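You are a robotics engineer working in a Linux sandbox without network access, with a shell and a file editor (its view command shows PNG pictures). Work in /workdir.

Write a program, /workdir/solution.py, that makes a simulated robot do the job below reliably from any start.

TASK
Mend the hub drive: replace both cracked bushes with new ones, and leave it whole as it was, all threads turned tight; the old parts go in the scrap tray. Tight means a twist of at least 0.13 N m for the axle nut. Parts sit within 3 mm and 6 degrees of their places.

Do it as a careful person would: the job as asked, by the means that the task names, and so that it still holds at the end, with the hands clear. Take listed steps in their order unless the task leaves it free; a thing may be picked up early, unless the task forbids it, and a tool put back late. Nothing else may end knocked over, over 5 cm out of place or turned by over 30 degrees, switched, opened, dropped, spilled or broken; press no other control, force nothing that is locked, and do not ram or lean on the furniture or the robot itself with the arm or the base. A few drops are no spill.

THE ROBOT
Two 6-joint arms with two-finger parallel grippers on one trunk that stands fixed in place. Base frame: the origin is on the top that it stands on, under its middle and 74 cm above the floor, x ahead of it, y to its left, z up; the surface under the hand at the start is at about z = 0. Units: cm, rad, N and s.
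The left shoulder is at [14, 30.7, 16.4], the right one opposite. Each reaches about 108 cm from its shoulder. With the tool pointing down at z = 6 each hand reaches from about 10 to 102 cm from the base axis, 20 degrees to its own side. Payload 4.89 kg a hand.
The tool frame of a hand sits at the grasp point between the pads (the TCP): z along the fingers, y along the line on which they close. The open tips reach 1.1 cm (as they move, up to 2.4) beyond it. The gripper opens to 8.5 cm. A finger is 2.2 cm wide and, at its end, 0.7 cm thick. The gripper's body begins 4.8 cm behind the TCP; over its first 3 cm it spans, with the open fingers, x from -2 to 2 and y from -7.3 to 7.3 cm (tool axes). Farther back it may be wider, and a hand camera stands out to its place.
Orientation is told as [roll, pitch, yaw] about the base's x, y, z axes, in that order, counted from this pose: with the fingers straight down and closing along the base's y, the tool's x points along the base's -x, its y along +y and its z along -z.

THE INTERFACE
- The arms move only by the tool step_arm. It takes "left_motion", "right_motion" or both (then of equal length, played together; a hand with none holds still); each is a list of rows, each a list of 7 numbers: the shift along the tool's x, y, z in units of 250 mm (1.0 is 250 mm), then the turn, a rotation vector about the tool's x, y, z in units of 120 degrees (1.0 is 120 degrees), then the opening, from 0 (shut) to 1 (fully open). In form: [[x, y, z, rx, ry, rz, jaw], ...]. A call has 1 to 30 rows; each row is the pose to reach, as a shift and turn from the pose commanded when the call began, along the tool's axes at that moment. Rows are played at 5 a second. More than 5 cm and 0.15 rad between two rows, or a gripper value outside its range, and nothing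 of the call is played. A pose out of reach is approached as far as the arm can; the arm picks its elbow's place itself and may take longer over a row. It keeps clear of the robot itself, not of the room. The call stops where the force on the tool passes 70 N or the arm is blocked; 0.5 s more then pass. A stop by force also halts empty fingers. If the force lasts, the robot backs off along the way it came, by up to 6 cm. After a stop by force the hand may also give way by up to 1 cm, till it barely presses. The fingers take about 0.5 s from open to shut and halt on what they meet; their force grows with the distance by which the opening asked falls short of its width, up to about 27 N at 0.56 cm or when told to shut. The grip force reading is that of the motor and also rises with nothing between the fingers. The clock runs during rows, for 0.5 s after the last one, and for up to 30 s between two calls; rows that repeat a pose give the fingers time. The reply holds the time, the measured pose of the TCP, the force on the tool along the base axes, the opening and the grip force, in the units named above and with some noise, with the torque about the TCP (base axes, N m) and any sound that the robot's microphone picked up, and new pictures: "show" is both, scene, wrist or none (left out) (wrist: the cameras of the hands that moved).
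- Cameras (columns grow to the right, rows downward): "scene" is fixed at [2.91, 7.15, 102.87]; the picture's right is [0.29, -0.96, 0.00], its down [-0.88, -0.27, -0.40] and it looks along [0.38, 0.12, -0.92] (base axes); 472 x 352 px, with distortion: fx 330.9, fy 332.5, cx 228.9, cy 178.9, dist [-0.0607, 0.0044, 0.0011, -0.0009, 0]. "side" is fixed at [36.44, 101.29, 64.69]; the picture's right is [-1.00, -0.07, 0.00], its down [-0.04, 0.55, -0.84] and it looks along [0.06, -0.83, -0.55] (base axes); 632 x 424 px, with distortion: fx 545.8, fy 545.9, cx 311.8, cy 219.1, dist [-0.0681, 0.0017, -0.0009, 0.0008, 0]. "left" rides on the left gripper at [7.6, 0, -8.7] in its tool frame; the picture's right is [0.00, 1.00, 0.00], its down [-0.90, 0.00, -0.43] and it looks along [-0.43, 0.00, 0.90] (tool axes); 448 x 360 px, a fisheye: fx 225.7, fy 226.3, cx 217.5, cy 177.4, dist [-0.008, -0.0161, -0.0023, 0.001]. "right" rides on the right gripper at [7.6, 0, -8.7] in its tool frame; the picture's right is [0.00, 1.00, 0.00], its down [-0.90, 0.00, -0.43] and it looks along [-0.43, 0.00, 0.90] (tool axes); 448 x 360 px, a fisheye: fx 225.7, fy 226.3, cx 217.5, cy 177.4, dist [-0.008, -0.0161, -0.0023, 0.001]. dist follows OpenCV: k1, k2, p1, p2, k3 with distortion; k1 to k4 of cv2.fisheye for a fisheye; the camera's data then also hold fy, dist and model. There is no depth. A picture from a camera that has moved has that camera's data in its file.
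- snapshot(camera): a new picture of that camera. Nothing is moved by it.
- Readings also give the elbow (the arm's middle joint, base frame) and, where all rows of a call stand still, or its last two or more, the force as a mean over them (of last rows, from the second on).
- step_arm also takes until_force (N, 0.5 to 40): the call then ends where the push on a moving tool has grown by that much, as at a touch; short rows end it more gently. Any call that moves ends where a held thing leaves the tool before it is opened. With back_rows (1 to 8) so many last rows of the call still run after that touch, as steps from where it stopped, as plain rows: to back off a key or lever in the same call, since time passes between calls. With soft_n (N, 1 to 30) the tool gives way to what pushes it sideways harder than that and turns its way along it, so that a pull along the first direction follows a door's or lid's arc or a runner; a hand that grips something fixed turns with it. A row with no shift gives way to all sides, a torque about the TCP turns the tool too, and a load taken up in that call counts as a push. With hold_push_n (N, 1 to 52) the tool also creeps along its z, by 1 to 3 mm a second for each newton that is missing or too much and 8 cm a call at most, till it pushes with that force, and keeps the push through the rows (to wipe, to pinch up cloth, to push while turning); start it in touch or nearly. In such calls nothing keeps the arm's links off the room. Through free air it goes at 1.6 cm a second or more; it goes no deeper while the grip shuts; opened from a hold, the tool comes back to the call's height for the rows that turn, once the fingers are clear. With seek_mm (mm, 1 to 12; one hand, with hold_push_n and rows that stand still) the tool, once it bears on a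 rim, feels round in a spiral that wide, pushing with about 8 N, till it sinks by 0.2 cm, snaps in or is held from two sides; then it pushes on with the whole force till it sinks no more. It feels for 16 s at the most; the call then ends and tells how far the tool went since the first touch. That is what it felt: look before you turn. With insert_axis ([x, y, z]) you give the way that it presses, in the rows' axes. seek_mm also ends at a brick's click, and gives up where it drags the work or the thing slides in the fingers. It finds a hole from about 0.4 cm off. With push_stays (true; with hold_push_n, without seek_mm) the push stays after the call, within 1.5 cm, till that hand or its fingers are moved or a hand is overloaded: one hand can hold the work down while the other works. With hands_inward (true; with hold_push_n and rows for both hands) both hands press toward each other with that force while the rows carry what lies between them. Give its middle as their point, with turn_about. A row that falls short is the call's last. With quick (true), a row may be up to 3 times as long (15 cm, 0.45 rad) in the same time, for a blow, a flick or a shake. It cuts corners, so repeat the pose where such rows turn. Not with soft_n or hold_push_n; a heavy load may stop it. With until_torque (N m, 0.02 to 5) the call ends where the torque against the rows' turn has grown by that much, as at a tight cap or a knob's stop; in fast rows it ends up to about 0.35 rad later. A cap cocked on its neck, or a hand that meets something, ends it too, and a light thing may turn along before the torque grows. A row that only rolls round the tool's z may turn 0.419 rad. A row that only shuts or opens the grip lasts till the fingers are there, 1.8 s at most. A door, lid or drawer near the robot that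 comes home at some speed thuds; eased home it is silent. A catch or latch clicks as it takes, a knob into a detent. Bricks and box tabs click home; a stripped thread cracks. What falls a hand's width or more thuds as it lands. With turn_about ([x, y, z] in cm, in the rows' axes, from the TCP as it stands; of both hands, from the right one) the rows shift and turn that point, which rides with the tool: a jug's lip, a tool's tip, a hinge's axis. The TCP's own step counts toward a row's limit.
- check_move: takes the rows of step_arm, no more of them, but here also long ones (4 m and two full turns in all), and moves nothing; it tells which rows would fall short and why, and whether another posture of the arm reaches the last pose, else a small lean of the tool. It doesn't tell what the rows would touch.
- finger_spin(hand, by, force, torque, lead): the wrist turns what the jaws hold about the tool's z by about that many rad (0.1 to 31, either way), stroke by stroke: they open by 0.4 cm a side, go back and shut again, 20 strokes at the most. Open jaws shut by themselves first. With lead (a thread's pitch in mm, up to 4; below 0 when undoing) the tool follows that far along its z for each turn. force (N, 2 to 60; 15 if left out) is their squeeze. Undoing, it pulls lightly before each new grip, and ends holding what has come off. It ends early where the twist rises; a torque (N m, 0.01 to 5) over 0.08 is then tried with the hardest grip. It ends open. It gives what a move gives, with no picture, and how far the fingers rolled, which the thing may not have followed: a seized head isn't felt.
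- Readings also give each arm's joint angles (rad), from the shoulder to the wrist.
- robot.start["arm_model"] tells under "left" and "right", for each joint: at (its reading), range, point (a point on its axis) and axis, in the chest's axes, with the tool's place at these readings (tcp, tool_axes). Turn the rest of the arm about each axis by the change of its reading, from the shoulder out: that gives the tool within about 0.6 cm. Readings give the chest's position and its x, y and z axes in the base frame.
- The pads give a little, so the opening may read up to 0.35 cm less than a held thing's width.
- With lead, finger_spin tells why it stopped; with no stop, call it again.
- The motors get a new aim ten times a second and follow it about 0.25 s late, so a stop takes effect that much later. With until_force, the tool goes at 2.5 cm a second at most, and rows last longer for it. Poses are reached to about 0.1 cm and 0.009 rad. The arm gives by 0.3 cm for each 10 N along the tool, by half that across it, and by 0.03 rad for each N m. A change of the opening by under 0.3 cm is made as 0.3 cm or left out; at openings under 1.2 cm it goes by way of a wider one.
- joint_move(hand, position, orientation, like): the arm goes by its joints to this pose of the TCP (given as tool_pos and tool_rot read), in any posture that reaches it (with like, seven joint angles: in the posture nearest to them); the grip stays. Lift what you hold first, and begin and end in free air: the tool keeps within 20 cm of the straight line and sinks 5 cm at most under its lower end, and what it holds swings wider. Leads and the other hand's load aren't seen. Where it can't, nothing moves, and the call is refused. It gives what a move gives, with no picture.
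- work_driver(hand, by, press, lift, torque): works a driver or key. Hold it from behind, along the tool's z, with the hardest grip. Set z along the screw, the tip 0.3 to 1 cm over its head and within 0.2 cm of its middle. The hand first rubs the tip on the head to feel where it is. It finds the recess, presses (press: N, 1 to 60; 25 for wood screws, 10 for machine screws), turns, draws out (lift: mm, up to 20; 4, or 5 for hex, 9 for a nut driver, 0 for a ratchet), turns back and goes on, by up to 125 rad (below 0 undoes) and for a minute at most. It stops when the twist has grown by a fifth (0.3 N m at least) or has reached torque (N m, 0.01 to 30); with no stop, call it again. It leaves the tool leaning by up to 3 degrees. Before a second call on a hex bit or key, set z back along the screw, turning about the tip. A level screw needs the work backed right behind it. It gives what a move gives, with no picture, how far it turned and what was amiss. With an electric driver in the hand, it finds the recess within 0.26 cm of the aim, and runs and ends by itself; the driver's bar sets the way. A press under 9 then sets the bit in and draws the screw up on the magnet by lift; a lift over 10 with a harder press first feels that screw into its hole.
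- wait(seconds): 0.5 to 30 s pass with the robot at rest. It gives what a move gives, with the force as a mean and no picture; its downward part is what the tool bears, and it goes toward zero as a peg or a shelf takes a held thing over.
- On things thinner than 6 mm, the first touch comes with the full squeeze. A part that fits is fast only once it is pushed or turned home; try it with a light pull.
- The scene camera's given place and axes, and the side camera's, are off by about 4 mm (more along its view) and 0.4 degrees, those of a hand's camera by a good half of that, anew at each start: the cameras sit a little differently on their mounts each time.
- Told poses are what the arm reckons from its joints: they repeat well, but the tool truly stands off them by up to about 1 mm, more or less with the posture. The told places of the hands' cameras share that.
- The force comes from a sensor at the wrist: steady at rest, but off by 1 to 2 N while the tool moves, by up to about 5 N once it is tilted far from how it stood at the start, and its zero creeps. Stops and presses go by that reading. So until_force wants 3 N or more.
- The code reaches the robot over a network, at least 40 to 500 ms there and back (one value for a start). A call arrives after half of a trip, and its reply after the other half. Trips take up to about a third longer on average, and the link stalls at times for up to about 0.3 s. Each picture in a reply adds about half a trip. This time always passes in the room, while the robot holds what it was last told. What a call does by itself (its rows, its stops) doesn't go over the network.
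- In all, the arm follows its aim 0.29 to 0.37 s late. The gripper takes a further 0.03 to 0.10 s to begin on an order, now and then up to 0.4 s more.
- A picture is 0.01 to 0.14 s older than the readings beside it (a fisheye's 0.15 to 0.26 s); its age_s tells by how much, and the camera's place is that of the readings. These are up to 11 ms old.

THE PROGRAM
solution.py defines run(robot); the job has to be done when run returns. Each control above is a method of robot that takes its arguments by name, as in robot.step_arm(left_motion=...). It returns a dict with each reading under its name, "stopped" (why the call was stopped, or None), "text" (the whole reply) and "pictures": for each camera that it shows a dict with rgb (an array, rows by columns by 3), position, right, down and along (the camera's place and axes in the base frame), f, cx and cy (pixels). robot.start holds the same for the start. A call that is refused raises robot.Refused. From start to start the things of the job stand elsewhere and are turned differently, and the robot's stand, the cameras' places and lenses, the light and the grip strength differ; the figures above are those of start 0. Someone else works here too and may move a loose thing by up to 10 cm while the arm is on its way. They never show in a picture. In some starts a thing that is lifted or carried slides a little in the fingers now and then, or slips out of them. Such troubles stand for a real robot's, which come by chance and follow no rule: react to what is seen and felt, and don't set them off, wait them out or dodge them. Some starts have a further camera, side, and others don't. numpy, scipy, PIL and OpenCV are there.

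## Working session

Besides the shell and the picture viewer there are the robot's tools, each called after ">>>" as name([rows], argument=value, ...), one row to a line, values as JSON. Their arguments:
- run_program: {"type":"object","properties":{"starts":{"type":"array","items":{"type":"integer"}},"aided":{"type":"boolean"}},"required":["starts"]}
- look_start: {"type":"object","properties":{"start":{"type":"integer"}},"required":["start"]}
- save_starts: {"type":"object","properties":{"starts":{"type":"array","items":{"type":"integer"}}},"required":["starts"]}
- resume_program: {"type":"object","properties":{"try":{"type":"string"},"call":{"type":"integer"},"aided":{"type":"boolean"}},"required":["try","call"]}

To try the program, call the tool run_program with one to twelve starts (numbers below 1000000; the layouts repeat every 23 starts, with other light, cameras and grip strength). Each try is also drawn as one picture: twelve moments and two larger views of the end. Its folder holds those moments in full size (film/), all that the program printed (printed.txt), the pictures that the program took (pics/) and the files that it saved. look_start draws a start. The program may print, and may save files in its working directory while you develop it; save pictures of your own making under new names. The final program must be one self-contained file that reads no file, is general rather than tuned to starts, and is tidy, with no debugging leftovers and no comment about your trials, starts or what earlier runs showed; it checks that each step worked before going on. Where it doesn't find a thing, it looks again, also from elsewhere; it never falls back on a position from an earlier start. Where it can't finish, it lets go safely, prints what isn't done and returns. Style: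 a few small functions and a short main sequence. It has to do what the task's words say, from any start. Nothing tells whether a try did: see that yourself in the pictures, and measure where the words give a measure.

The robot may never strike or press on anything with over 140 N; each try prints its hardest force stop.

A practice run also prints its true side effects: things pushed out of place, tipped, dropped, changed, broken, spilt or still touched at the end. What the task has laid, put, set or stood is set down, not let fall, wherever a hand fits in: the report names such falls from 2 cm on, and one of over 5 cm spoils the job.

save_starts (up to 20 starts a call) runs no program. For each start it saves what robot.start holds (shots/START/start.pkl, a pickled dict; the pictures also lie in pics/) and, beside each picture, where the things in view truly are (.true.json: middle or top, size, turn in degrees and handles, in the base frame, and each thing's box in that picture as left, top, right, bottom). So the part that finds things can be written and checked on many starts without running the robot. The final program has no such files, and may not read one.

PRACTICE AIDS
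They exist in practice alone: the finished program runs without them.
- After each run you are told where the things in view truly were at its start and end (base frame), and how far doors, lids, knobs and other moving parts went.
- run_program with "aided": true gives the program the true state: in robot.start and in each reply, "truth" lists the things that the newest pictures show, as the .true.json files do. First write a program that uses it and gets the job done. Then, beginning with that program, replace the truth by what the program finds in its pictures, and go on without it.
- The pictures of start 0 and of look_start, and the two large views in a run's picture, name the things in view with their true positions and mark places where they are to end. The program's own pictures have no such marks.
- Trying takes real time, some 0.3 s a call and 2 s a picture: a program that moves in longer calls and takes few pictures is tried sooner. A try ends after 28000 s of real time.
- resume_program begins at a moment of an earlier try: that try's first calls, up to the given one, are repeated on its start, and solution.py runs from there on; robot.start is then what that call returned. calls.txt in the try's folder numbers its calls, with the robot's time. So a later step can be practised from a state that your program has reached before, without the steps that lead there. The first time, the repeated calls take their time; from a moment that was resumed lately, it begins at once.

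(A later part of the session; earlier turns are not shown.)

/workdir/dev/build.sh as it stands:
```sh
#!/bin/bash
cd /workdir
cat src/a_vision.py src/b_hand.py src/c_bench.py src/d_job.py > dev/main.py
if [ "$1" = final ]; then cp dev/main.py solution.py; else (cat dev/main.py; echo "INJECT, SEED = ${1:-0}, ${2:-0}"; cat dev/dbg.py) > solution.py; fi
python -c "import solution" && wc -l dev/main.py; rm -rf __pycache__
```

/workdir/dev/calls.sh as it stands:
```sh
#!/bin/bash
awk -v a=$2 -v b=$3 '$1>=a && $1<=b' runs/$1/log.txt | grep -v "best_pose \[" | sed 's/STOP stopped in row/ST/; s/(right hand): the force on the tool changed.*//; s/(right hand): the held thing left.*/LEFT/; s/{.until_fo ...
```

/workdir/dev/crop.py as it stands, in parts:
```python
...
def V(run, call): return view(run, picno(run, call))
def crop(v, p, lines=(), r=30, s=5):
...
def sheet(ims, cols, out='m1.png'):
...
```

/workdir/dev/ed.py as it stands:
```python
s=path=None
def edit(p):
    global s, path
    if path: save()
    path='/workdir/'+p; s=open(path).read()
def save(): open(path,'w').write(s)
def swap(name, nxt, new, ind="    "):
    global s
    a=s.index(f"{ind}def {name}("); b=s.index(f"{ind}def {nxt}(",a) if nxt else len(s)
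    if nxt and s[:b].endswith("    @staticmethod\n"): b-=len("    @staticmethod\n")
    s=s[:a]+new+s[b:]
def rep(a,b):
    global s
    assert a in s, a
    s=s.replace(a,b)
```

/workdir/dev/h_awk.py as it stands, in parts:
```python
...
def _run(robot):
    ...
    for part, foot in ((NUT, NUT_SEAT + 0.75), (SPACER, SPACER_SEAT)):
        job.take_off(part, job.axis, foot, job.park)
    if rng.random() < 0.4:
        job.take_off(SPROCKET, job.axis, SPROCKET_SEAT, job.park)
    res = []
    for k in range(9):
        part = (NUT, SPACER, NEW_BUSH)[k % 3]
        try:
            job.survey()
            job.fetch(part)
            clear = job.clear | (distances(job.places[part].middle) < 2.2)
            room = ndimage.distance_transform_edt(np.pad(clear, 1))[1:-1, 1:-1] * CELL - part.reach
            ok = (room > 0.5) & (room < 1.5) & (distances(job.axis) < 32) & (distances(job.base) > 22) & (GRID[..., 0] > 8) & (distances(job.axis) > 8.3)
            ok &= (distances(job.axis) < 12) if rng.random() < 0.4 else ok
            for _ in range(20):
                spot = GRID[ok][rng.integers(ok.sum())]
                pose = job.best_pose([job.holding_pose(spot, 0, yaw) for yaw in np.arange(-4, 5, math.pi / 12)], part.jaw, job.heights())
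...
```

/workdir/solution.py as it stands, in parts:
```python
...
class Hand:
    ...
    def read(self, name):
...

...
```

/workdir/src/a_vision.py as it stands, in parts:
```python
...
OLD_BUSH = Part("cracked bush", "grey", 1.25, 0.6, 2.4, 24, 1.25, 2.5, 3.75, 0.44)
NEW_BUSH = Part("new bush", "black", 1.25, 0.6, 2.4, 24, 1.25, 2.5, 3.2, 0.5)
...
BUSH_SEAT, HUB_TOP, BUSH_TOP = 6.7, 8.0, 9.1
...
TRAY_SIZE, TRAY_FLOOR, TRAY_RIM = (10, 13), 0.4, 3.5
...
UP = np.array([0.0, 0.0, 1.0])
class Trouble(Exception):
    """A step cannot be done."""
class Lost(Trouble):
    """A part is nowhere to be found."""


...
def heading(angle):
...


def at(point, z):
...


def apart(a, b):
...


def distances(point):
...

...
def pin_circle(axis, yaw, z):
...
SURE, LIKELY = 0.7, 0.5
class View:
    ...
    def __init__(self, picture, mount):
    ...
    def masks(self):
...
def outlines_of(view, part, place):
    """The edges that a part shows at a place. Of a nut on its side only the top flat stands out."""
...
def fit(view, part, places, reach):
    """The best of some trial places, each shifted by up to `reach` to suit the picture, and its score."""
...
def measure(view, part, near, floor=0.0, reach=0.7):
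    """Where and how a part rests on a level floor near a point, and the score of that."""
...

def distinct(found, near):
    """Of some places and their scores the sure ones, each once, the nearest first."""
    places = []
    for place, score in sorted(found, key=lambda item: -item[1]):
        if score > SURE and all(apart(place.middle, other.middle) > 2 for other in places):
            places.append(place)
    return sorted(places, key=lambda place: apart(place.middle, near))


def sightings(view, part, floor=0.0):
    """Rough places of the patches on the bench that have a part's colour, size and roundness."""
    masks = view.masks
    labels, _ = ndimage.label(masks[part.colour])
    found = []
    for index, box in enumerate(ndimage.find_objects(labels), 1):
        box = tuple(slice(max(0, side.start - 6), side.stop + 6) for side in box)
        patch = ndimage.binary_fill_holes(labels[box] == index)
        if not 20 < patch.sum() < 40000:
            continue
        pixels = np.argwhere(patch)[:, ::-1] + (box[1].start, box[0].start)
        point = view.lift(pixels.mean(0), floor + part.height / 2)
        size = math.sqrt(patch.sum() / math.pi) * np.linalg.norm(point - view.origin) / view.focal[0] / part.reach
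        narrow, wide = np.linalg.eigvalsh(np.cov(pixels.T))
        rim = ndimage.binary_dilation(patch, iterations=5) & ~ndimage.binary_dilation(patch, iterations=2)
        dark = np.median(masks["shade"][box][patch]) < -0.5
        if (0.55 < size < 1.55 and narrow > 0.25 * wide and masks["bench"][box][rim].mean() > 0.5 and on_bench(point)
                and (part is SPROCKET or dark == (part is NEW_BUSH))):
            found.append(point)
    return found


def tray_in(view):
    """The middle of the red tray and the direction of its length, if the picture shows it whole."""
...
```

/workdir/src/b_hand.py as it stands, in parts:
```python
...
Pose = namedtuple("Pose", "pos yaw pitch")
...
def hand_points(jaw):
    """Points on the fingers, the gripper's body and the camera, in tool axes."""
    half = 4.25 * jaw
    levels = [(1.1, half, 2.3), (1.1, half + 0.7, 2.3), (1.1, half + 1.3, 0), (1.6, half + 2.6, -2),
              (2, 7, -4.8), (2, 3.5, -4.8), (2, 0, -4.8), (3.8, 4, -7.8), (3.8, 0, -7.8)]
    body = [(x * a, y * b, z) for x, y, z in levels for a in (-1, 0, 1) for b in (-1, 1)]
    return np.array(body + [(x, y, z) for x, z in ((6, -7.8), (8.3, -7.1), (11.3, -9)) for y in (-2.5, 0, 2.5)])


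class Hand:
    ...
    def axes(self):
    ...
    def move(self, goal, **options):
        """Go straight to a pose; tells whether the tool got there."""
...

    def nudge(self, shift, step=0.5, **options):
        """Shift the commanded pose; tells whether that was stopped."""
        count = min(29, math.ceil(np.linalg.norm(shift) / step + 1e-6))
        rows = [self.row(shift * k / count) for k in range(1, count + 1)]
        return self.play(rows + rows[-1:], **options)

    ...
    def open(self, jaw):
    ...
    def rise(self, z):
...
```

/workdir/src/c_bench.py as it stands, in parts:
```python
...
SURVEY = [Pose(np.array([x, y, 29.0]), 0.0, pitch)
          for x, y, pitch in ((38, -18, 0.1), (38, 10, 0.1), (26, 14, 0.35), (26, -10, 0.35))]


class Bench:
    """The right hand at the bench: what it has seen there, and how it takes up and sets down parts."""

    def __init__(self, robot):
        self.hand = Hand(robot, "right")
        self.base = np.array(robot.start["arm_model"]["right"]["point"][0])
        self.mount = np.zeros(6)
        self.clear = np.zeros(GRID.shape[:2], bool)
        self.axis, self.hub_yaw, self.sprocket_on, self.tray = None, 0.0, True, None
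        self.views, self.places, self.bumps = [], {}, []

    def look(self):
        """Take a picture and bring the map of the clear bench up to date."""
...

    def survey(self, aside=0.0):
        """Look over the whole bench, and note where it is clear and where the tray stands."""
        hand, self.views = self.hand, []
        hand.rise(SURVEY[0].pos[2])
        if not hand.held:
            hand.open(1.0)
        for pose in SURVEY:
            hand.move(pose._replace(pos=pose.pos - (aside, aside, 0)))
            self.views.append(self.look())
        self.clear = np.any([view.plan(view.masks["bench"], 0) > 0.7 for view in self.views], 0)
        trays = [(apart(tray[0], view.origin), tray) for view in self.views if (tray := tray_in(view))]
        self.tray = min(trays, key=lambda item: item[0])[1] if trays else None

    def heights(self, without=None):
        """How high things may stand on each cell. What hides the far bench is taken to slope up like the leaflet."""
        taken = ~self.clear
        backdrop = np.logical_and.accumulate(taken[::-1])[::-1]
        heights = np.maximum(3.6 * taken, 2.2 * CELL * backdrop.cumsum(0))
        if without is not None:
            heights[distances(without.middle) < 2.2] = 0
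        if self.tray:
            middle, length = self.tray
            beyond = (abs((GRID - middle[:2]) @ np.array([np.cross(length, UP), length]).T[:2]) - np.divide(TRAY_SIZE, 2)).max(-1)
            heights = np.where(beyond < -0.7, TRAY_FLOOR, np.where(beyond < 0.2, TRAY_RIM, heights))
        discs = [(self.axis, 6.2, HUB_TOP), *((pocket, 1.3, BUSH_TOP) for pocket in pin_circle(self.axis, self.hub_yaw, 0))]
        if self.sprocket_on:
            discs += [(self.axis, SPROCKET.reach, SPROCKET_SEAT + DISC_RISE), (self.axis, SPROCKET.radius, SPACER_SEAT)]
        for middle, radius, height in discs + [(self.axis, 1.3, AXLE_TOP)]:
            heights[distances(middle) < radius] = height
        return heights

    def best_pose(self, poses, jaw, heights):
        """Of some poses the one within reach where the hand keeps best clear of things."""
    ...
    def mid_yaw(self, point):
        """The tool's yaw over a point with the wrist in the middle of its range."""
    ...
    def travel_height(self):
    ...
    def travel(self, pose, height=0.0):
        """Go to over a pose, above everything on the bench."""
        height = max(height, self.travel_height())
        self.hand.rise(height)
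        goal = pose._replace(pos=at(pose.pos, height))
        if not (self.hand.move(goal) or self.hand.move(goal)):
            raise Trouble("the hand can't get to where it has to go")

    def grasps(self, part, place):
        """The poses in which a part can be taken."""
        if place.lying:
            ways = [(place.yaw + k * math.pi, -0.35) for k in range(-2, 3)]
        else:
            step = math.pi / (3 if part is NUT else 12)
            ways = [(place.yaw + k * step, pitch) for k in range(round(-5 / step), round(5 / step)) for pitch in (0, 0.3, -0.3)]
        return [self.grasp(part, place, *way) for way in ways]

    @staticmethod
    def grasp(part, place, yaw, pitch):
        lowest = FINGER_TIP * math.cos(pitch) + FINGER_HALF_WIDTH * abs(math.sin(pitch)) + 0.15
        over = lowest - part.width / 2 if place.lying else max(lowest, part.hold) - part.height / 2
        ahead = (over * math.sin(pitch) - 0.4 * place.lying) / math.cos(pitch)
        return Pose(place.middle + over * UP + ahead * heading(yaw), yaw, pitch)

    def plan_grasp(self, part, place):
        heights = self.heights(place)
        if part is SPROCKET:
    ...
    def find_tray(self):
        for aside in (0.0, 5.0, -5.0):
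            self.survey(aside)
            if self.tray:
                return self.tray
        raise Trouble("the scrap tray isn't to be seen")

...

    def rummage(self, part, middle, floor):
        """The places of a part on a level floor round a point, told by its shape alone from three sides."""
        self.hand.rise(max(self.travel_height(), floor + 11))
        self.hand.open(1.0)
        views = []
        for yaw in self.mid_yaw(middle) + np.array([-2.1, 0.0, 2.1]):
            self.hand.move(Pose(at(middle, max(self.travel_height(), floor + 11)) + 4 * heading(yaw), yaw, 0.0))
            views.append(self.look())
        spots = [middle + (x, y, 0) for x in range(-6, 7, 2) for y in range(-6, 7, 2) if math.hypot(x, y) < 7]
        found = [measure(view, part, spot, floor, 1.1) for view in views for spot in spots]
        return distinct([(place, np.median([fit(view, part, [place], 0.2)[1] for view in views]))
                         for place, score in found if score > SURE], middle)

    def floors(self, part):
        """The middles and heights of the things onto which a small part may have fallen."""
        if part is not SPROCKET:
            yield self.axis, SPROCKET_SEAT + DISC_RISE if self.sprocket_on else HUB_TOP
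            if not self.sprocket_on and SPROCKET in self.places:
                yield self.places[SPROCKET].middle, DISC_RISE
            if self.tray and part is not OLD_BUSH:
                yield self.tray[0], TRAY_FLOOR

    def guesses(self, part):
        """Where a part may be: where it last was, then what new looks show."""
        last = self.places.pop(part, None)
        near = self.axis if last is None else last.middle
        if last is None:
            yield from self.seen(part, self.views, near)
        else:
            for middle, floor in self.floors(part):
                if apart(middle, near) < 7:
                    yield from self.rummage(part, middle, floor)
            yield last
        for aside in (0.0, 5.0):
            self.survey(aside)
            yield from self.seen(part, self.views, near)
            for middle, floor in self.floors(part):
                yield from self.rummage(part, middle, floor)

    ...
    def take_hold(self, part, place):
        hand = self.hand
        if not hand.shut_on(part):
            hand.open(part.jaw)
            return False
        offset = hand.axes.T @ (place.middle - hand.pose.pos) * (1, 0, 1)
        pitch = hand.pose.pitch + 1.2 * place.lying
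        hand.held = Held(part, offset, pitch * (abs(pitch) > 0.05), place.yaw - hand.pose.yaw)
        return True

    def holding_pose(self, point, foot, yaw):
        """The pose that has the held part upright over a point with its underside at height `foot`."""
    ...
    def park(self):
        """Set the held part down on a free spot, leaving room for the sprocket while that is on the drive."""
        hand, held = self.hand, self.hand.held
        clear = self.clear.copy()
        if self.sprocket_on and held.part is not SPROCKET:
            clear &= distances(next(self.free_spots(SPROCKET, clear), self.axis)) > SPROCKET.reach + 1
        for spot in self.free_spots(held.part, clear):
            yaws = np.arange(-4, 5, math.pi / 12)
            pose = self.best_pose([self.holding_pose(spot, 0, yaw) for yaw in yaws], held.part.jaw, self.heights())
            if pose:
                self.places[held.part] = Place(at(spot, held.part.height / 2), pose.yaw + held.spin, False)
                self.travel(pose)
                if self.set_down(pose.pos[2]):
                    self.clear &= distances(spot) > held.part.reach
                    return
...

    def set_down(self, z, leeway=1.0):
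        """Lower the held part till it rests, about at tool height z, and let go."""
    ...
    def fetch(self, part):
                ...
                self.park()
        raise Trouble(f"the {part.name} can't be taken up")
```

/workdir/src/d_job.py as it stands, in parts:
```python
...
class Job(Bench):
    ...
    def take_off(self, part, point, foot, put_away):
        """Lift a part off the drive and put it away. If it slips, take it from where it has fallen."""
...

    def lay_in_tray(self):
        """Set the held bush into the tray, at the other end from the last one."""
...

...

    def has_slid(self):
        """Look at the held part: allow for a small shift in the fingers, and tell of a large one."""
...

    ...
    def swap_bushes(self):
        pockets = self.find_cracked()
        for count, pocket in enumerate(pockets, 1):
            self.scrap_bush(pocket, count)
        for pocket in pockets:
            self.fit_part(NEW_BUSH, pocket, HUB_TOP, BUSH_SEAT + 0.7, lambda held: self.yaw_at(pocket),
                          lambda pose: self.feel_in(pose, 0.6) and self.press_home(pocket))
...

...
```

```bash
cd /workdir && PYTHONPATH=dev python - <<'EOF'
from ed import *
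edit('src/b_hand.py')
rep('''    """Points on the fingers, the gripper's body and the camera, in tool axes."""''','''    """Points on the fingers, the gripper's body, the wrist and the camera, in tool axes."""''')
rep('''              (2, 7, -4.8), (2, 3.5, -4.8), (2, 0, -4.8), (3.8, 4, -7.8), (3.8, 0, -7.8)]''',
'''              (2, 7, -4.8), (2, 3.5, -4.8), (2, 0, -4.8), (3.8, 4, -7.8), (3.8, 0, -7.8), (4, 2, -14), (6, 4, -22)]''')
rep('''    def nudge(self, shift''','''    def unwind(self, pos):
        """Get out of a joint's limit: go by the joints to stand upright high up, in the posture of the start."""
        self.rise(pos[2])
        self.reading = self.robot.joint_move(hand=self.side, position=pos.tolist(), orientation=[0, 0, 0],
                                             like=list(self.robot.start[f"{self.side}_joint angles"]))

    def nudge(self, shift''')
edit('src/c_bench.py')
rep('''        if not (self.hand.move(goal) or self.hand.move(goal)):
            raise Trouble("the hand can't get to where it has to go")
''','''        if not (self.hand.move(goal) or self.hand.move(goal)):
            self.hand.unwind(SURVEY[0].pos)
            if not self.hand.move(goal):
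                raise Trouble("the hand can't get to where it has to go")
''')
rep('''ways = [(place.yaw + k * math.pi, -0.35) for k in range(-2, 3)]''','''ways = [(place.yaw + k * math.pi, pitch) for k in range(-2, 3) for pitch in (-0.35, 0.85)]''')
rep('''        pitch = hand.pose.pitch + 1.2 * place.lying
''','''        pitch = hand.pose.pitch - math.copysign(1.2, hand.pose.pitch) * place.lying
''')
rep('''          for x, y, pitch in ((38, -18, 0.1), (38, 10, 0.1), (26, 14, 0.35), (26, -10, 0.35))]
''','''          for x, y, pitch in ((38, -18, 0.1), (38, 10, 0.1), (26, 14, 0.35), (26, -10, 0.35))]
ASIDE = np.array([(0.0, 0, 0), (-5, -5, 0), (4, 14, 0)])
YAWS = np.arange(-4, 5, math.pi / 12)
''')
rep("def survey(self, aside=0.0):","def survey(self, aside):")
rep("pose.pos - (aside, aside, 0)","pose.pos + aside")
rep("for aside in (0.0, 5.0, -5.0):","for aside in ASIDE:")
rep("for aside in (0.0, 5.0):","for aside in ASIDE:")
rep('''            yaws = np.arange(-4, 5, math.pi / 12)
            pose = self.best_pose([self.holding_pose(spot, 0, yaw) for yaw in yaws], held''','''            pose = self.best_pose([self.holding_pose(spot, 0, yaw) for yaw in YAWS], held''')
rep("self.views, self.places, self.bumps = [], {}, []","self.views, self.places, self.bumps, self.scrap = [], {}, [], []")
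rep('''            heights = np.where(beyond < -0.7, TRAY_FLOOR, np.where(beyond < 0.2, TRAY_RIM, heights))
''','''            heights = np.where(beyond < -0.7, TRAY_FLOOR, np.where(beyond < 0.2, TRAY_RIM, heights))
            for offset in self.scrap:
                heights[distances(middle + offset) < OLD_BUSH.radius] = TRAY_FLOOR + OLD_BUSH.height
''')
swap('rummage','floors','''    def rummage(self, part, middle, floor):
        """The places of a stray part on a level floor round a point, told by its shape alone from three sides."""
        height, views = max(self.travel_height(), floor + 11), []
        self.hand.rise(height)
        self.hand.open(1.0)
        for yaw in self.mid_yaw(middle) + np.array([-2.1, 0.0, 2.1]):
            self.hand.move(Pose(at(middle, height) + 4 * heading(yaw), yaw, 0.0))
            views.append(self.look())
        spots = [middle + (x, y, 0) for x in range(-6, 7, 2) for y in range(-6, 7, 2) if math.hypot(x, y) < 8]
        found = [measure(view, part, spot, floor, 1.1) for view in views for spot in spots]
        known = [*pin_circle(self.axis, self.hub_yaw, 0), *(self.tray[0] + offset for offset in self.scrap if self.tray)]
        return distinct([(place, np.median([fit(view, part, [place], 0.2)[1] for view in views])) for place, score in found
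                         if score > SURE and all(apart(place.middle, point) > 1.2 for point in known)], middle)

''')
rep("if self.tray and part is not OLD_BUSH:","if self.tray:")
rep('''        raise Trouble(f"the {part.name} can't be taken up")''','''        raise Lost(f"the {part.name} can't be taken up")''')
edit('src/a_vision.py')
rep('"""A part is nowhere to be found."""','"""A part can\'t be found, or can\'t be got at."""')
rep('''masks["bench"][box][rim].mean() > 0.5''','''(masks["bench"] | masks["red"])[box][rim].mean() > 0.5''')
edit('src/d_job.py')
rep('''    def __init__(self, robot):
        super().__init__(robot)
        self.scrap_side = UP

''','''    """The steps of the repair."""

''')
rep("for aside in (0.0, 5.0):","for aside in ASIDE:")
swap('lay_in_tray','has_slid','''    def spot_in_tray(self):
        """A free spot, counted from the tray's middle, and the pose that sets the held bush down there."""
        middle, length = self.tray
        for offset in np.outer((2.5, -2.5, 1.2, -1.2), length):
            if all(apart(offset, taken) > 3.2 for taken in self.scrap):
                poses = [self.holding_pose(middle + offset, TRAY_FLOOR, yaw) for yaw in YAWS]
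                if pose := self.best_pose(poses, OLD_BUSH.jaw, self.heights()):
                    return offset, pose
        raise Trouble("there is no spot within reach in the scrap tray")

    def lay_in_tray(self):
        for _ in range(6):
            middle, length = self.tray = self.tray or self.find_tray()
            offset, pose = self.spot_in_tray()
            self.travel(pose)
            self.tray = tray_in(self.look()) or self.find_tray()
            if apart(self.tray[0], middle) < 1 and abs(self.tray[1] @ length) > 0.95:
                self.travel(pose)
                if self.set_down(pose.pos[2]):
                    return self.scrap.append(offset)
                self.bumps.append(pose)
        raise Trouble("the cracked bush can't be set into the tray")

    def scrap_bush(self, pocket):
        """Take a cracked bush out and set it into the tray. A lost one doesn't hold up the rest."""
        try:
            self.take_off(OLD_BUSH, pocket, BUSH_SEAT + 0.1, self.lay_in_tray)
        except Lost as lost:
            middle, _ = self.find_tray()
            strays = self.rummage(OLD_BUSH, middle, TRAY_FLOOR)
            self.scrap += [place.middle - middle for place in strays]
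            if not strays:
                print(f"Not done: one cracked bush isn't in the scrap tray; {lost}.")
        self.places.pop(OLD_BUSH, None)

''')
rep('''        for count, pocket in enumerate(pockets, 1):
            self.scrap_bush(pocket, count)''','''        for pocket in pockets:
            self.scrap_bush(pocket)''')
save()
EOF
sed -i 's/job.survey()/job.survey(ASIDE[0])/' dev/h_*.py; dev/build.sh; cat > dev/t1.py <<'EOF'
import sys; sys.path.insert(0,'dev')
from crop import *
ims=[]
p=(32.1,30.5,1.25)
for c in (248,255,257,283,285):
    try: v=V('026_start22',c)
    except ValueError: continue
    pl,sc=measure(v,OLD_BUSH,np.array(p),0,0.5)
    print(c,pl,round(sc,2),sightings(v,OLD_BUSH))
    ims.append(crop(v,p,[l for l,_ in outlines_of(v,OLD_BUSH,pl)]))
p=(34.9,33.1,1.65)
for c in (219,221,223):
    v=V('026_start0',c)
    pl,sc=measure(v,NEW_BUSH,np.array(p),0.4,0.5)
    print(c,pl,round(sc,2),sightings(v,NEW_BUSH))
    ims.append(crop(v,p,[l for l,_ in outlines_of(v,NEW_BUSH,pl)]))
sheet(ims,4)
EOF
python dev/t1.py
```

```text
1003 dev/main.py
248 Place(middle=array([32.15, 30.61,  1.25]), yaw=np.float64(3.04), lying=True) 0.69 [array([19.68,  0.97,  1.2 ])]
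255 Place(middle=array([32.07, 30.04,  1.25]), yaw=np.float64(1.5000000000000002), lying=True) 0.66 [array([19.8 ,  1.05,  1.2 ])]
257 Place(middle=array([32.21, 29.95,  1.25]), yaw=np.float64(1.2200000000000002), lying=True) 0.69 [array([19.78,  1.02,  1.2 ])]
283 Place(middle=array([32.36, 30.  ,  1.25]), yaw=np.float64(1.6600000000000001), lying=True) 0.67 [array([19.8 ,  1.05,  1.2 ])]
285 Place(middle=array([32.83, 31.17,  1.25]), yaw=np.float64(1.3), lying=True) 0.55 [array([19.76,  1.03,  1.2 ])]
219 Place(middle=array([35.12, 33.76,  1.65]), yaw=np.float64(-0.020000000000000004), lying=True) 0.62 [array([34.95, 33.2 ,  1.2 ])]
221 Place(middle=array([35.12, 32.97,  1.65]), yaw=np.float64(0.04000000000000001), lying=True) 0.61 [array([35.01, 33.38,  1.2 ])]
223 Place(middle=array([34.93, 33.83,  1.65]), yaw=np.float64(2.96), lying=True) 0.57 [array([34.76, 33.29,  1.2 ])]
```

```bash
cd /workdir && PYTHONPATH=dev python - <<'EOF'
from ed import *
edit('src/a_vision.py')
a=open('src/a_vision.py').read()
rep(a[a.index('def distinct('):a.index('def sightings(')],'')
edit('src/c_bench.py')
a=open('src/c_bench.py').read()
rep(a[a.index('    @staticmethod\n    def seen'):a.index('    def rummage')],'''    def strays(self, found, near):
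        """Of some places and their scores the sure ones where no other part is known to be, the nearest first."""
        known = [*pin_circle(self.axis, self.hub_yaw, 0), *(place.middle for place in self.places.values()),
                 *(self.tray[0] + offset for offset in self.scrap if self.tray)]
        places = []
        for place, score in sorted(found, key=lambda item: -item[1]):
            if score > SURE and all(apart(place.middle, point) > 1.5 for point in known):
                known.append(place.middle)
                places.append(place)
        return sorted(places, key=lambda place: apart(place.middle, near))

    def seen(self, part, views, near):
        """The places where some pictures show a part on the bench."""
        return self.strays([measure(view, part, point, reach=0.4 * part.reach)
                            for view in views for point in sightings(view, part)], near)

''')
rep('''        known = [*pin_circle(self.axis, self.hub_yaw, 0), *(self.tray[0] + offset for offset in self.scrap if self.tray)]
        return distinct([(place, np.median([fit(view, part, [place], 0.2)[1] for view in views])) for place, score in found
                         if score > SURE and all(apart(place.middle, point) > 1.2 for point in known)], middle)
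''','''        return self.strays([(place, np.median([fit(view, part, [place], 0.2)[1] for view in views]))
                            for place, score in found if score > SURE], middle)
''')
rep("The places of a stray part on","The places of a part on")
save()
EOF
dev/build.sh && cat dev/h_lie.py >> solution.py
```

```text
1003 dev/main.py
```

>>> run_program(starts=[5,12,3,9], aided=true)

```text
start 5: the program ran to its end; ended at 1066 s after 513 calls; force stops 0; side effects: none; picture: runs/028_start5/film.png
truly, at the start (base frame, cm): new bush middle [21.1, -4.6, 1.2], turned 109.0 degrees; new bush middle [33.8, -10.0, 1.2], turned 11.0 degrees; chain sprocket middle [31.5, 3.0, 9.5], turned -90.0 degrees; axle spacer middle [31.5, 3.0, 11.9], turned -90.0 degrees; axle nut middle [31.5, 3.0, 13.2], turned -90.0 degrees; scrap top [17.2, 9.6, 0.4], turned -96.0 degrees; leaflet middle [51.8, 15.4, 13.3], turned -89.0 degrees
truly, at the end (base frame, cm): new bush middle [27.5, -11.9, 1.2], turned -127.0 degrees; new bush middle [33.8, -10.0, 1.2], turned 11.0 degrees; chain sprocket middle [31.5, 3.0, 9.5], turned -90.0 degrees; axle spacer middle [20.5, -8.4, 0.7], turned -76.0 degrees; axle nut middle [40.7, -10.5, 0.7], turned 55.0 degrees; scrap top [17.2, 9.6, 0.4], turned -96.0 degrees; leaflet middle [51.8, 15.4, 13.3], turned -89.0 degrees; scrap tray middle [17.2, 9.6, 1.8], turned -96.0 degrees; blue plug middle [39.4, -41.6, 0.7], turned -90.0 degrees
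new 0.2 LU 59s; axl 0.5 LU 58s; new 0.3 LU 62s; spa 0.2 LU 56s; new 0.4 LU 68s; axl 0.6 LUU 100s
injected 0 slips 0

start 12: the program ran to its end; ended at 1002 s after 507 calls; force stops 0; side effects: none; picture: runs/028_start12/film.png
truly, at the start (base frame, cm): new bush middle [22.3, -15.4, 1.2], turned -11.0 degrees; new bush middle [23.0, -4.2, 1.2], turned 49.0 degrees; chain sprocket middle [31.5, 8.0, 9.5], turned -90.0 degrees; axle spacer middle [31.5, 8.0, 11.9], turned -90.0 degrees; axle nut middle [31.5, 8.0, 13.2], turned -90.0 degrees; scrap top [14.2, 16.3, 0.4], turned -118.0 degrees; leaflet middle [53.4, 7.0, 13.3], turned -100.0 degrees; blue plug middle [39.4, -36.6, 0.7], turned -90.0 degrees
truly, at the end (base frame, cm): new bush middle [22.3, -15.4, 1.2], turned -11.0 degrees; new bush middle [20.8, -5.2, 1.2], turned -67.0 degrees; chain sprocket middle [31.5, 8.0, 9.5], turned -90.0 degrees; axle spacer middle [18.8, 1.6, 0.7], turned 3.0 degrees; axle nut middle [29.8, -10.6, 0.7], turned 22.0 degrees; scrap top [14.2, 16.3, 0.4], turned -118.0 degrees; leaflet middle [53.5, 7.0, 13.3], turned -101.0 degrees; scrap tray middle [14.2, 16.3, 1.8], turned -118.0 degrees; blue plug middle [39.4, -36.6, 0.7], turned -90.0 degrees
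new 0.4 LU 56s; axl 0.6 LU 57s; new 0.4 LU 80s; spa 0.2 LU 58s; new 0.5 LU 54s; axl FAIL
injected 0 slips 1

start 3: the program ran to its end; ended at 1013 s after 523 calls; force stops 0; side effects: none; picture: runs/028_start3/film.png
truly, at the start (base frame, cm): new bush middle [43.7, -1.8, 1.2], turned -179.0 degrees; new bush middle [33.4, -9.9, 1.2], turned 125.0 degrees; new bush middle [29.0, 0.5, 7.9], turned -90.0 degrees; chain sprocket middle [31.5, 3.0, 9.5], turned -90.0 degrees; axle spacer middle [31.5, 3.0, 11.9], turned -90.0 degrees; axle nut middle [31.5, 3.0, 13.2], turned -90.0 degrees; scrap top [34.5, 23.3, 0.4], turned -114.0 degrees; leaflet middle [60.9, 0.7, 13.3], turned -80.0 degrees
truly, at the end (base frame, cm): new bush middle [43.7, -1.8, 1.2], turned -179.0 degrees; new bush middle [19.8, 0.2, 1.2], turned -179.0 degrees; new bush middle [29.0, 0.5, 7.9], turned -90.0 degrees; chain sprocket middle [31.5, 3.0, 9.5], turned -90.0 degrees; axle spacer middle [19.6, 8.3, 0.7], turned -100.0 degrees; axle nut middle [43.3, 4.9, 0.7], turned -109.0 degrees; scrap top [34.5, 23.3, 0.4], turned -114.0 degrees; leaflet middle [60.9, 0.7, 13.3], turned -80.0 degrees; scrap tray middle [34.5, 23.3, 1.8], turned -114.0 degrees
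new 1.0 LU 57s; axl 0.7 LU 57s; new 0.1 LU 55s; spa 0.1 LU 55s; new 0.3 LU 71s; axl 0.7 LU 52s
injected 0 slips 0

start 9: the program ran to its end; ended at 967 s after 454 calls; force stops 0; side effects: none; picture: runs/028_start9/film.png
truly, at the start (base frame, cm): new bush middle [20.2, -14.3, 1.2], turned 7.0 degrees; new bush middle [17.4, 4.9, 1.2], turned 108.0 degrees; chain sprocket middle [31.5, 8.0, 9.5], turned -90.0 degrees; axle spacer middle [31.5, 8.0, 11.9], turned -90.0 degrees; axle nut middle [31.5, 8.0, 13.2], turned -90.0 degrees; scrap top [17.3, 16.6, 0.4], turned 148.0 degrees; leaflet middle [55.9, 17.6, 13.3], turned -89.0 degrees; blue plug middle [39.4, -36.6, 0.7], turned -90.0 degrees
truly, at the end (base frame, cm): new bush middle [20.2, -14.3, 1.2], turned 7.0 degrees; new bush middle [31.6, -3.7, 1.2], turned -8.0 degrees; chain sprocket middle [31.5, 8.0, 9.5], turned -90.0 degrees; axle spacer middle [42.5, -5.6, 1.2], turned -136.0 degrees; axle nut middle [24.9, -3.5, 0.7], turned -109.0 degrees; scrap top [17.3, 16.6, 0.4], turned 148.0 degrees; scrap tray middle [17.3, 16.6, 1.8], turned 148.0 degrees; leaflet middle [55.9, 17.6, 13.3], turned -89.0 degrees
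new 0.2 LU 60s; axl 0.6 LU 63s; new 0.3 LU 60s; new FAIL; spa FAIL; new 0.4 LU 60s; axl 0.5 LU 61s; axl FAIL
injected 0 slips 3
```

```bash
cd /workdir && grep -n "RESULT\|unwind\|left the tool" runs/028_start12/log.txt runs/028_start9/log.txt | cut -c1-150; dev/calls.sh 028_start12 0 600 | grep "\. r" | awk '{gsub(/[\[\],]/,""); if ($5>38 || $9>0.5) print}' | awk '$5>30' | cut -c1-130 | head -40
```

```text
runs/028_start12/log.txt:227: 144   312 RESULT new 0.4 LU 56s
runs/028_start12/log.txt:340: 209   448 RESULT axl 0.6 LU 57s
runs/028_start12/log.txt:487: 300   608 RESULT new 0.4 LU 80s
runs/028_start12/log.txt:608: 373   746 RESULT spa 0.2 LU 58s
runs/028_start12/log.txt:726: 442   880 RESULT new 0.5 LU 54s
runs/028_start12/log.txt:831: 505   998    . r [34.55, -4.67, 14.31] [0.0, -0.351, 1.234] F [0.1, 1.3, 0.1] Tz 0.0 gap 0.0 {'until_force': 6} STOP sto
runs/028_start12/log.txt:835: 505   998 RESULT FAIL 
runs/028_start9/log.txt:234: 148   335 RESULT new 0.2 LU 60s
runs/028_start9/log.txt:357: 222   492 RESULT axl 0.6 LU 63s
runs/028_start9/log.txt:474: 291   636 RESULT new 0.3 LU 60s
runs/028_start9/log.txt:478: 293   639  . r [19.72, 3.23, 17.96] [-0.005, 0.001, 0.261] F [0.1, 0.2, 0.2] Tz 0.0 gap 0.0  STOP stopped in row 9 (right
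runs/028_start9/log.txt:480: 293   639 RESULT FAIL 
runs/028_start9/log.txt:520: 318   679 . r [40.92, -5.08, 12.72] [0.002, -0.398, 0.786] F [1.3, -0.4, 0.6] Tz 0.01 gap 0.0  STOP stopped in row 6 (rig
runs/028_start9/log.txt:521: 318   679 RESULT FAIL 
runs/028_start9/log.txt:631: 382   807 RESULT new 0.4 LU 60s
runs/028_start9/log.txt:745: 448   953 RESULT axl 0.5 LU 61s
runs/028_start9/log.txt:752: 452   962   . r [25.05, -3.48, 12.22] [0.005, 0.003, 0.712] F [0.0, -0.1, 0.6] Tz 0.03 gap 0.0 {'until_force': 6} STOP st
runs/028_start9/log.txt:755: 452   962 RESULT FAIL 
 1 1 . r 54.79 -11.99 37.98 0.0 0.0 0.0 F 0.2 0.1 -0.6 Tz -0.01 gap 8.51 
 2 4 . r 38.04 -18.02 37.98 0.0 0.0 0.0 F 0.4 0.4 -0.1 Tz 0.0 gap 8.51 
 110 236 . r 33.06 -5.12 18.04 0.003 0.951 -2.171 F 1.0 0.8 0.4 Tz 0.09 gap 2.12 
 111 242 . r 33.0 -5.2 4.12 0.005 0.951 -2.169 F 1.4 0.6 1.1 Tz 0.14 gap 2.12 uf6 
 112 246 . r 33.04 -5.23 2.58 0.007 0.956 -2.169 F 1.3 0.2 1.8 Tz 0.14 gap 2.12 uf4 ST 14 
 113 247 . r 33.04 -5.23 2.57 0.007 0.956 -2.169 F 1.5 0.3 0.9 Tz 0.16 gap 4.23 
 114 249 . r 33.06 -5.22 5.98 0.007 0.956 -2.169 F 1.5 0.7 0.1 Tz 0.14 gap 4.23 
 115 251 . r 33.03 -5.22 17.29 0.005 0.956 -2.169 F 1.5 0.2 0.0 Tz 0.15 gap 4.23 
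 156 343 . r 38.11 10.01 28.86 -0.004 0.098 -0.004 F -1.0 -0.5 0.5 Tz 0.01 gap 8.51 
 219 475 . r 38.07 -17.97 29.05 0.002 0.098 0.003 F -1.1 1.1 0.1 Tz 0.02 gap 8.51 
 221 478 . r 38.07 10.06 28.91 -0.003 0.098 -0.004 F -0.7 0.2 -0.1 Tz 0.01 gap 8.51 
 257 538 . r 38.03 -17.96 29.08 -0.004 0.103 0.0 F -1.1 1.0 0.5 Tz 0.01 gap 8.51 
 285 577 . r 33.72 -3.97 18.15 0.007 0.855 -2.951 F 3.5 -1.5 -1.4 Tz 0.29 gap 2.07 
 286 583 . r 33.69 -3.98 4.0 0.007 0.853 -2.952 F 3.7 -1.5 -1.0 Tz 0.31 gap 2.07 uf6 
 287 586 . r 33.74 -3.96 3.07 0.007 0.853 -2.952 F 3.7 -1.8 -0.2 Tz 0.31 gap 2.07 uf4 ST 9 
 288 587 . r 33.74 -3.96 3.06 0.007 0.855 -2.951 F 3.6 -2.1 -0.5 Tz 0.35 gap 4.21 
 289 589 . r 33.7 -4.03 6.52 0.009 0.857 -2.944 F 2.3 -5.0 -2.6 Tz 0.44 gap 4.21 
 291 591 . r 33.79 -3.97 17.17 0.007 0.853 -2.951 F 3.6 -1.7 -1.7 Tz 0.28 gap 4.21 
 354 711 . r 34.64 -4.79 17.6 0.004 0.848 -1.901 F 0.2 1.5 0.6 Tz -0.01 gap 2.39 
 355 718 . r 34.61 -4.76 3.39 0.002 0.847 -1.903 F 0.1 1.3 0.9 Tz 0.0 gap 2.39 uf6 
 356 720 . r 34.64 -4.77 2.48 0.004 0.847 -1.901 F 0.3 1.0 1.5 Tz 0.01 gap 2.39 uf4 ST 9 
 357 721 . r 34.64 -4.77 2.48 0.004 0.847 -1.901 F 0.2 1.1 1.5 Tz 0.01 gap 4.07 
 358 723 . r 34.62 -4.76 4.73 0.002 0.847 -1.903 F -0.1 1.5 0.6 Tz -0.03 gap 4.07 
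 364 726 . r 34.63 -4.74 17.35 0.002 0.847 -1.901 F -0.3 1.8 0.5 Tz -0.07 gap 4.07 
 385 774 . r 38.06 10.07 28.95 0.0 0.101 0.0 F -1.0 -0.2 0.1 Tz 0.0 gap 8.49 
 408 806 . r 35.11 22.37 18.03 0.005 0.948 1.981 F 1.8 -3.2 -0.9 Tz 0.02 gap 2.12 
 409 813 . r 35.12 22.35 4.17 0.004 0.948 1.979 F 2.2 -2.9 -0.7 Tz -0.01 gap 2.12 uf6 
 410 816 . r 35.14 22.38 2.67 0.004 0.948 1.979 F 1.9 -2.5 0.4 Tz 0.02 gap 2.12 uf4 ST 12 
 411 817 . r 35.14 22.38 2.67 0.004 0.948 1.979 F 1.4 -2.2 -0.1 Tz 0.04 gap 4.21 
 412 819 . r 35.13 22.37 6.09 0.004 0.948 1.979 F 1.7 -2.5 -1.4 Tz 0.0 gap 4.23 
 413 821 . r 35.14 22.33 17.22 0.004 0.948 1.979 F 1.9 -2.6 -0.8 Tz -0.04 gap 4.23 
 427 850 . r 34.53 -4.76 18.06 0.011 0.852 -1.899 F 0.2 1.4 0.6 Tz 0.02 gap 2.07 
 428 856 . r 34.53 -4.72 3.94 0.011 0.85 -1.899 F 0.3 1.7 1.4 Tz -0.01 gap 2.07 uf6 
 429 859 . r 34.51 -4.73 2.95 0.011 0.852 -1.899 F 0.0 1.3 1.8 Tz 0.01 gap 2.07 uf4 ST 9 
 430 860 . r 34.51 -4.73 2.94 0.011 0.85 -1.899 F 0.3 1.3 1.5 Tz 0.04 gap 4.21 
 431 862 . r 34.52 -4.73 6.32 0.011 0.85 -1.899 F 0.0 1.2 0.6 Tz -0.03 gap 4.21 
 433 864 . r 34.54 -4.8 17.26 0.011 0.85 -1.899 F 0.3 1.4 0.1 Tz 0.01 gap 4.21 
 452 906 . r 38.02 -17.91 28.94 0.003 0.1 0.0 F -1.2 1.1 -0.1 Tz 0.03 gap 8.51 
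 484 952 . r 30.11 21.22 17.35 0.005 0.944 0.688 F -4.0 0.6 2.4 Tz 0.4 gap 1.91 
 485 959 . r 30.16 21.16 3.89 0.005 0.942 0.688 F -3.9 0.5 2.5 Tz 0.39 gap 1.91 uf6 
```

```bash
cd /workdir && dev/build.sh && cat dev/h_awk.py >> solution.py
```

```text
1003 dev/main.py
```

>>> run_program(starts=[4,8,11,15,17,19], aided=true)

```text
start 4: the program ran to its end; ended at 1271 s after 688 calls; force stops 0; side effects: none; picture: runs/029_start4/film.png
truly, at the start (base frame, cm): new bush middle [26.4, -9.2, 1.2], turned 168.0 degrees; new bush middle [26.2, -4.1, 1.2], turned 72.0 degrees; chain sprocket middle [31.5, 13.0, 9.5], turned -90.0 degrees; axle spacer middle [31.5, 13.0, 11.9], turned -90.0 degrees; axle nut middle [31.5, 13.0, 13.2], turned -90.0 degrees; scrap top [36.1, 28.7, 0.4], turned -74.0 degrees; leaflet middle [60.4, 4.3, 13.3], turned -88.0 degrees; scrap tray middle [36.1, 28.7, 1.8], turned -74.0 degrees
truly, at the end (base frame, cm): new bush middle [26.4, -9.2, 1.2], turned 168.0 degrees; new bush middle [43.0, 6.2, 1.2], turned -76.0 degrees; chain sprocket middle [31.5, 13.1, 9.5], turned -89.0 degrees; axle spacer middle [29.6, 1.0, 0.7], turned 150.0 degrees; axle nut middle [33.7, -1.0, 0.7], turned 101.0 degrees; scrap top [36.1, 28.7, 0.4], turned -74.0 degrees; leaflet middle [60.6, 4.3, 13.3], turned -88.0 degrees; scrap tray middle [36.1, 28.7, 1.8], turned -74.0 degrees
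axl 0.2 15s; spa 9.2 31s; new 0.1 56s; axl 0.1 23s; spa 0.3 56s; new 0.1 16s; axl 0.1 72s; spa 0.0 48s; new 0.1 51s
injected 0 slips 0

start 8: the program ran to its end; ended at 1635 s after 772 calls; force stops 0; side effects: none; picture: runs/029_start8/film.png
truly, at the start (base frame, cm): new bush middle [22.4, -13.1, 1.2], turned -93.0 degrees; new bush middle [18.4, -21.3, 1.2], turned -115.0 degrees; chain sprocket middle [31.5, 3.0, 9.5], turned -90.0 degrees; axle spacer middle [31.5, 3.0, 11.9], turned -90.0 degrees; axle nut middle [31.5, 3.0, 13.2], turned -90.0 degrees; scrap top [28.5, 23.5, 0.4], turned -71.0 degrees; leaflet middle [53.9, 15.4, 13.3], turned -90.0 degrees; scrap tray middle [28.5, 23.5, 1.8], turned -71.0 degrees
truly, at the end (base frame, cm): new bush middle [26.3, -5.0, 1.2], turned -29.0 degrees; new bush middle [19.8, 3.1, 1.2], turned -25.0 degrees; chain sprocket middle [31.5, 3.0, 9.5], turned -90.0 degrees; axle spacer middle [19.7, -3.9, 0.7], turned -84.0 degrees; axle nut middle [48.0, -7.4, 0.7], turned 116.0 degrees; scrap top [28.5, 23.5, 0.4], turned -71.0 degrees; scrap tray middle [28.5, 23.5, 1.8], turned -71.0 degrees; leaflet middle [53.9, 15.5, 13.3], turned -90.0 degrees
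axl 0.1 66s; spa 0.6 107s; new 0.0 17s; axl FAIL; spa 0.1 51s; new 18.1 62s; axl FAIL; spa 0.1 73s; new 0.1 22s
injected 0 slips 0

start 11: the program ran to its end; ended at 1523 s after 775 calls; force stops 0; side effects: none; picture: runs/029_start11/film.png
truly, at the start (base frame, cm): new bush middle [35.7, -10.2, 1.2], turned -137.0 degrees; new bush middle [37.6, 17.5, 1.2], turned 135.0 degrees; new bush middle [29.0, 5.5, 7.9], turned -90.0 degrees; chain sprocket middle [31.5, 3.0, 9.5], turned -90.0 degrees; axle spacer middle [31.5, 3.0, 11.9], turned -90.0 degrees; axle nut middle [31.5, 3.0, 13.2], turned -90.0 degrees; cracked bush middle [34.0, 0.5, 7.9], turned -90.0 degrees; scrap top [21.5, 21.3, 0.4], turned -120.0 degrees; leaflet middle [62.4, -4.4, 13.3], turned -87.0 degrees
truly, at the end (base frame, cm): new bush middle [40.0, 6.7, 1.2], turned 76.0 degrees; new bush middle [19.7, 1.2, 1.2], turned 167.0 degrees; new bush middle [29.0, 5.5, 7.9], turned -90.0 degrees; new bush middle [29.0, 0.5, 7.9], turned -90.0 degrees; chain sprocket middle [13.9, -22.3, 1.8], turned -87.0 degrees; axle spacer middle [15.7, -8.5, 0.7], turned 134.0 degrees; axle nut middle [16.2, -14.0, 0.7], turned -5.0 degrees; cracked bush middle [34.0, 0.5, 7.9], turned -90.0 degrees; cracked bush middle [34.0, 5.5, 7.9], turned -90.0 degrees; scrap top [21.5, 21.3, 0.4], turned -120.0 degrees; scrap tray middle [21.5, 21.3, 1.8], turned -120.0 degrees
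axl 0.0 39s; axl FAIL; spa 0.3 17s; spa FAIL; new 0.1 17s; axl FAIL; spa FAIL; new 11.1 15s; axl FAIL; spa FAIL; new 0.2 16s
injected 0 slips 4

start 15: the program ran to its end; ended at 1233 s after 672 calls; force stops 0; side effects: none; picture: runs/029_start15/film.png
truly, at the start (base frame, cm): new bush middle [33.2, 14.6, 1.2], turned -160.0 degrees; new bush middle [19.8, 0.4, 1.2], turned 127.0 degrees; chain sprocket middle [31.5, 3.0, 9.5], turned -90.0 degrees; axle spacer middle [31.5, 3.0, 11.9], turned -90.0 degrees; axle nut middle [31.5, 3.0, 13.2], turned -90.0 degrees; scrap top [16.4, 20.3, 0.4], turned -110.0 degrees; leaflet middle [58.7, 3.4, 13.3], turned -96.0 degrees
truly, at the end (base frame, cm): new bush middle [32.6, 15.4, 1.2], turned -105.0 degrees; new bush middle [17.5, -3.4, 1.2], turned -55.0 degrees; chain sprocket middle [31.4, 3.0, 9.5], turned -90.0 degrees; axle spacer middle [42.8, -5.2, 0.7], turned 43.0 degrees; axle nut middle [43.5, 5.3, 0.7], turned 11.0 degrees; scrap top [16.4, 20.3, 0.4], turned -110.0 degrees; scrap tray middle [16.4, 20.3, 1.8], turned -110.0 degrees
axl 0.1 16s; spa 0.1 14s; new 0.0 14s; axl 0.2 49s; spa 0.2 84s; new 0.1 16s; axl 0.0 16s; spa 0.2 51s; new 0.0 56s
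injected 0 slips 1

start 17: the program ran to its end; ended at 1156 s after 630 calls; force stops 0; side effects: none; picture: runs/029_start17/film.png
truly, at the start (base frame, cm): new bush middle [20.3, -26.7, 1.2], turned -86.0 degrees; new bush middle [23.2, -15.3, 1.2], turned -29.0 degrees; chain sprocket middle [31.5, 3.0, 9.5], turned -90.0 degrees; axle spacer middle [31.5, 3.0, 11.9], turned -90.0 degrees; axle nut middle [31.5, 3.0, 13.2], turned -90.0 degrees; scrap top [16.1, -4.1, 0.4], turned 101.0 degrees; leaflet middle [58.6, 16.7, 13.3], turned -94.0 degrees
truly, at the end (base frame, cm): new bush middle [25.9, 14.9, 1.2], turned 40.0 degrees; new bush middle [20.8, -12.6, 1.2], turned -94.0 degrees; new bush middle [29.0, 5.5, 7.9], turned -90.0 degrees; new bush middle [29.0, 0.5, 7.9], turned -90.0 degrees; chain sprocket middle [34.2, 23.6, 1.8], turned -90.0 degrees; axle spacer middle [29.8, -8.9, 0.7], turned -31.0 degrees; axle nut middle [36.3, -8.8, 0.7], turned 116.0 degrees; cracked bush middle [34.0, 0.5, 7.9], turned -90.0 degrees; cracked bush middle [34.0, 5.5, 7.9], turned -90.0 degrees; scrap top [16.1, -4.1, 0.4], turned 101.0 degrees; scrap tray middle [16.1, -4.1, 1.8], turned 101.0 degrees; leaflet middle [58.6, 16.7, 13.3], turned -94.0 degrees
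axl 0.0 16s; spa 0.1 47s; new 14.2 49s; axl 0.1 14s; spa 0.1 115s; new 0.1 16s; axl 0.2 16s; spa 0.2 16s; new 0.2 19s
injected 0 slips 0

start 19: the program ran to its end; ended at 1442 s after 800 calls; force stops 0; side effects: none; picture: runs/029_start19/film.png
truly, at the start (base frame, cm): new bush middle [18.3, -18.6, 1.2], turned -35.0 degrees; new bush middle [25.8, -9.2, 1.2], turned -3.0 degrees; chain sprocket middle [31.5, 8.0, 9.5], turned -90.0 degrees; axle spacer middle [31.5, 8.0, 11.9], turned -90.0 degrees; axle nut middle [31.5, 8.0, 13.2], turned -90.0 degrees; scrap top [20.4, 24.0, 0.4], turned -106.0 degrees; leaflet middle [55.7, 0.6, 13.3], turned -82.0 degrees; scrap tray middle [20.4, 24.0, 1.8], turned -106.0 degrees
truly, at the end (base frame, cm): new bush middle [19.7, 6.7, 1.2], turned -48.0 degrees; new bush middle [15.8, 16.0, 1.2], turned 167.0 degrees; new bush middle [29.0, 10.5, 7.9], turned -90.0 degrees; new bush middle [29.0, 5.5, 7.9], turned -90.0 degrees; chain sprocket middle [38.5, 30.8, 1.8], turned -89.0 degrees; axle spacer middle [32.5, 19.9, 0.7], turned -90.0 degrees; axle nut middle [25.7, 18.1, 0.7], turned 131.0 degrees; cracked bush middle [34.0, 5.5, 7.9], turned -90.0 degrees; cracked bush middle [34.0, 10.5, 7.9], turned -90.0 degrees; scrap top [20.4, 24.0, 0.4], turned -106.0 degrees; scrap tray middle [20.4, 24.0, 1.8], turned -106.0 degrees; leaflet middle [55.9, 0.5, 13.3], turned -82.0 degrees
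axl 0.1 34s; spa 0.1 17s; new 0.2 37s; axl 0.0 16s; spa 0.1 50s; new 34.6 16s; axl FAIL; spa FAIL; new 0.1 23s
injected 0 slips 1
```

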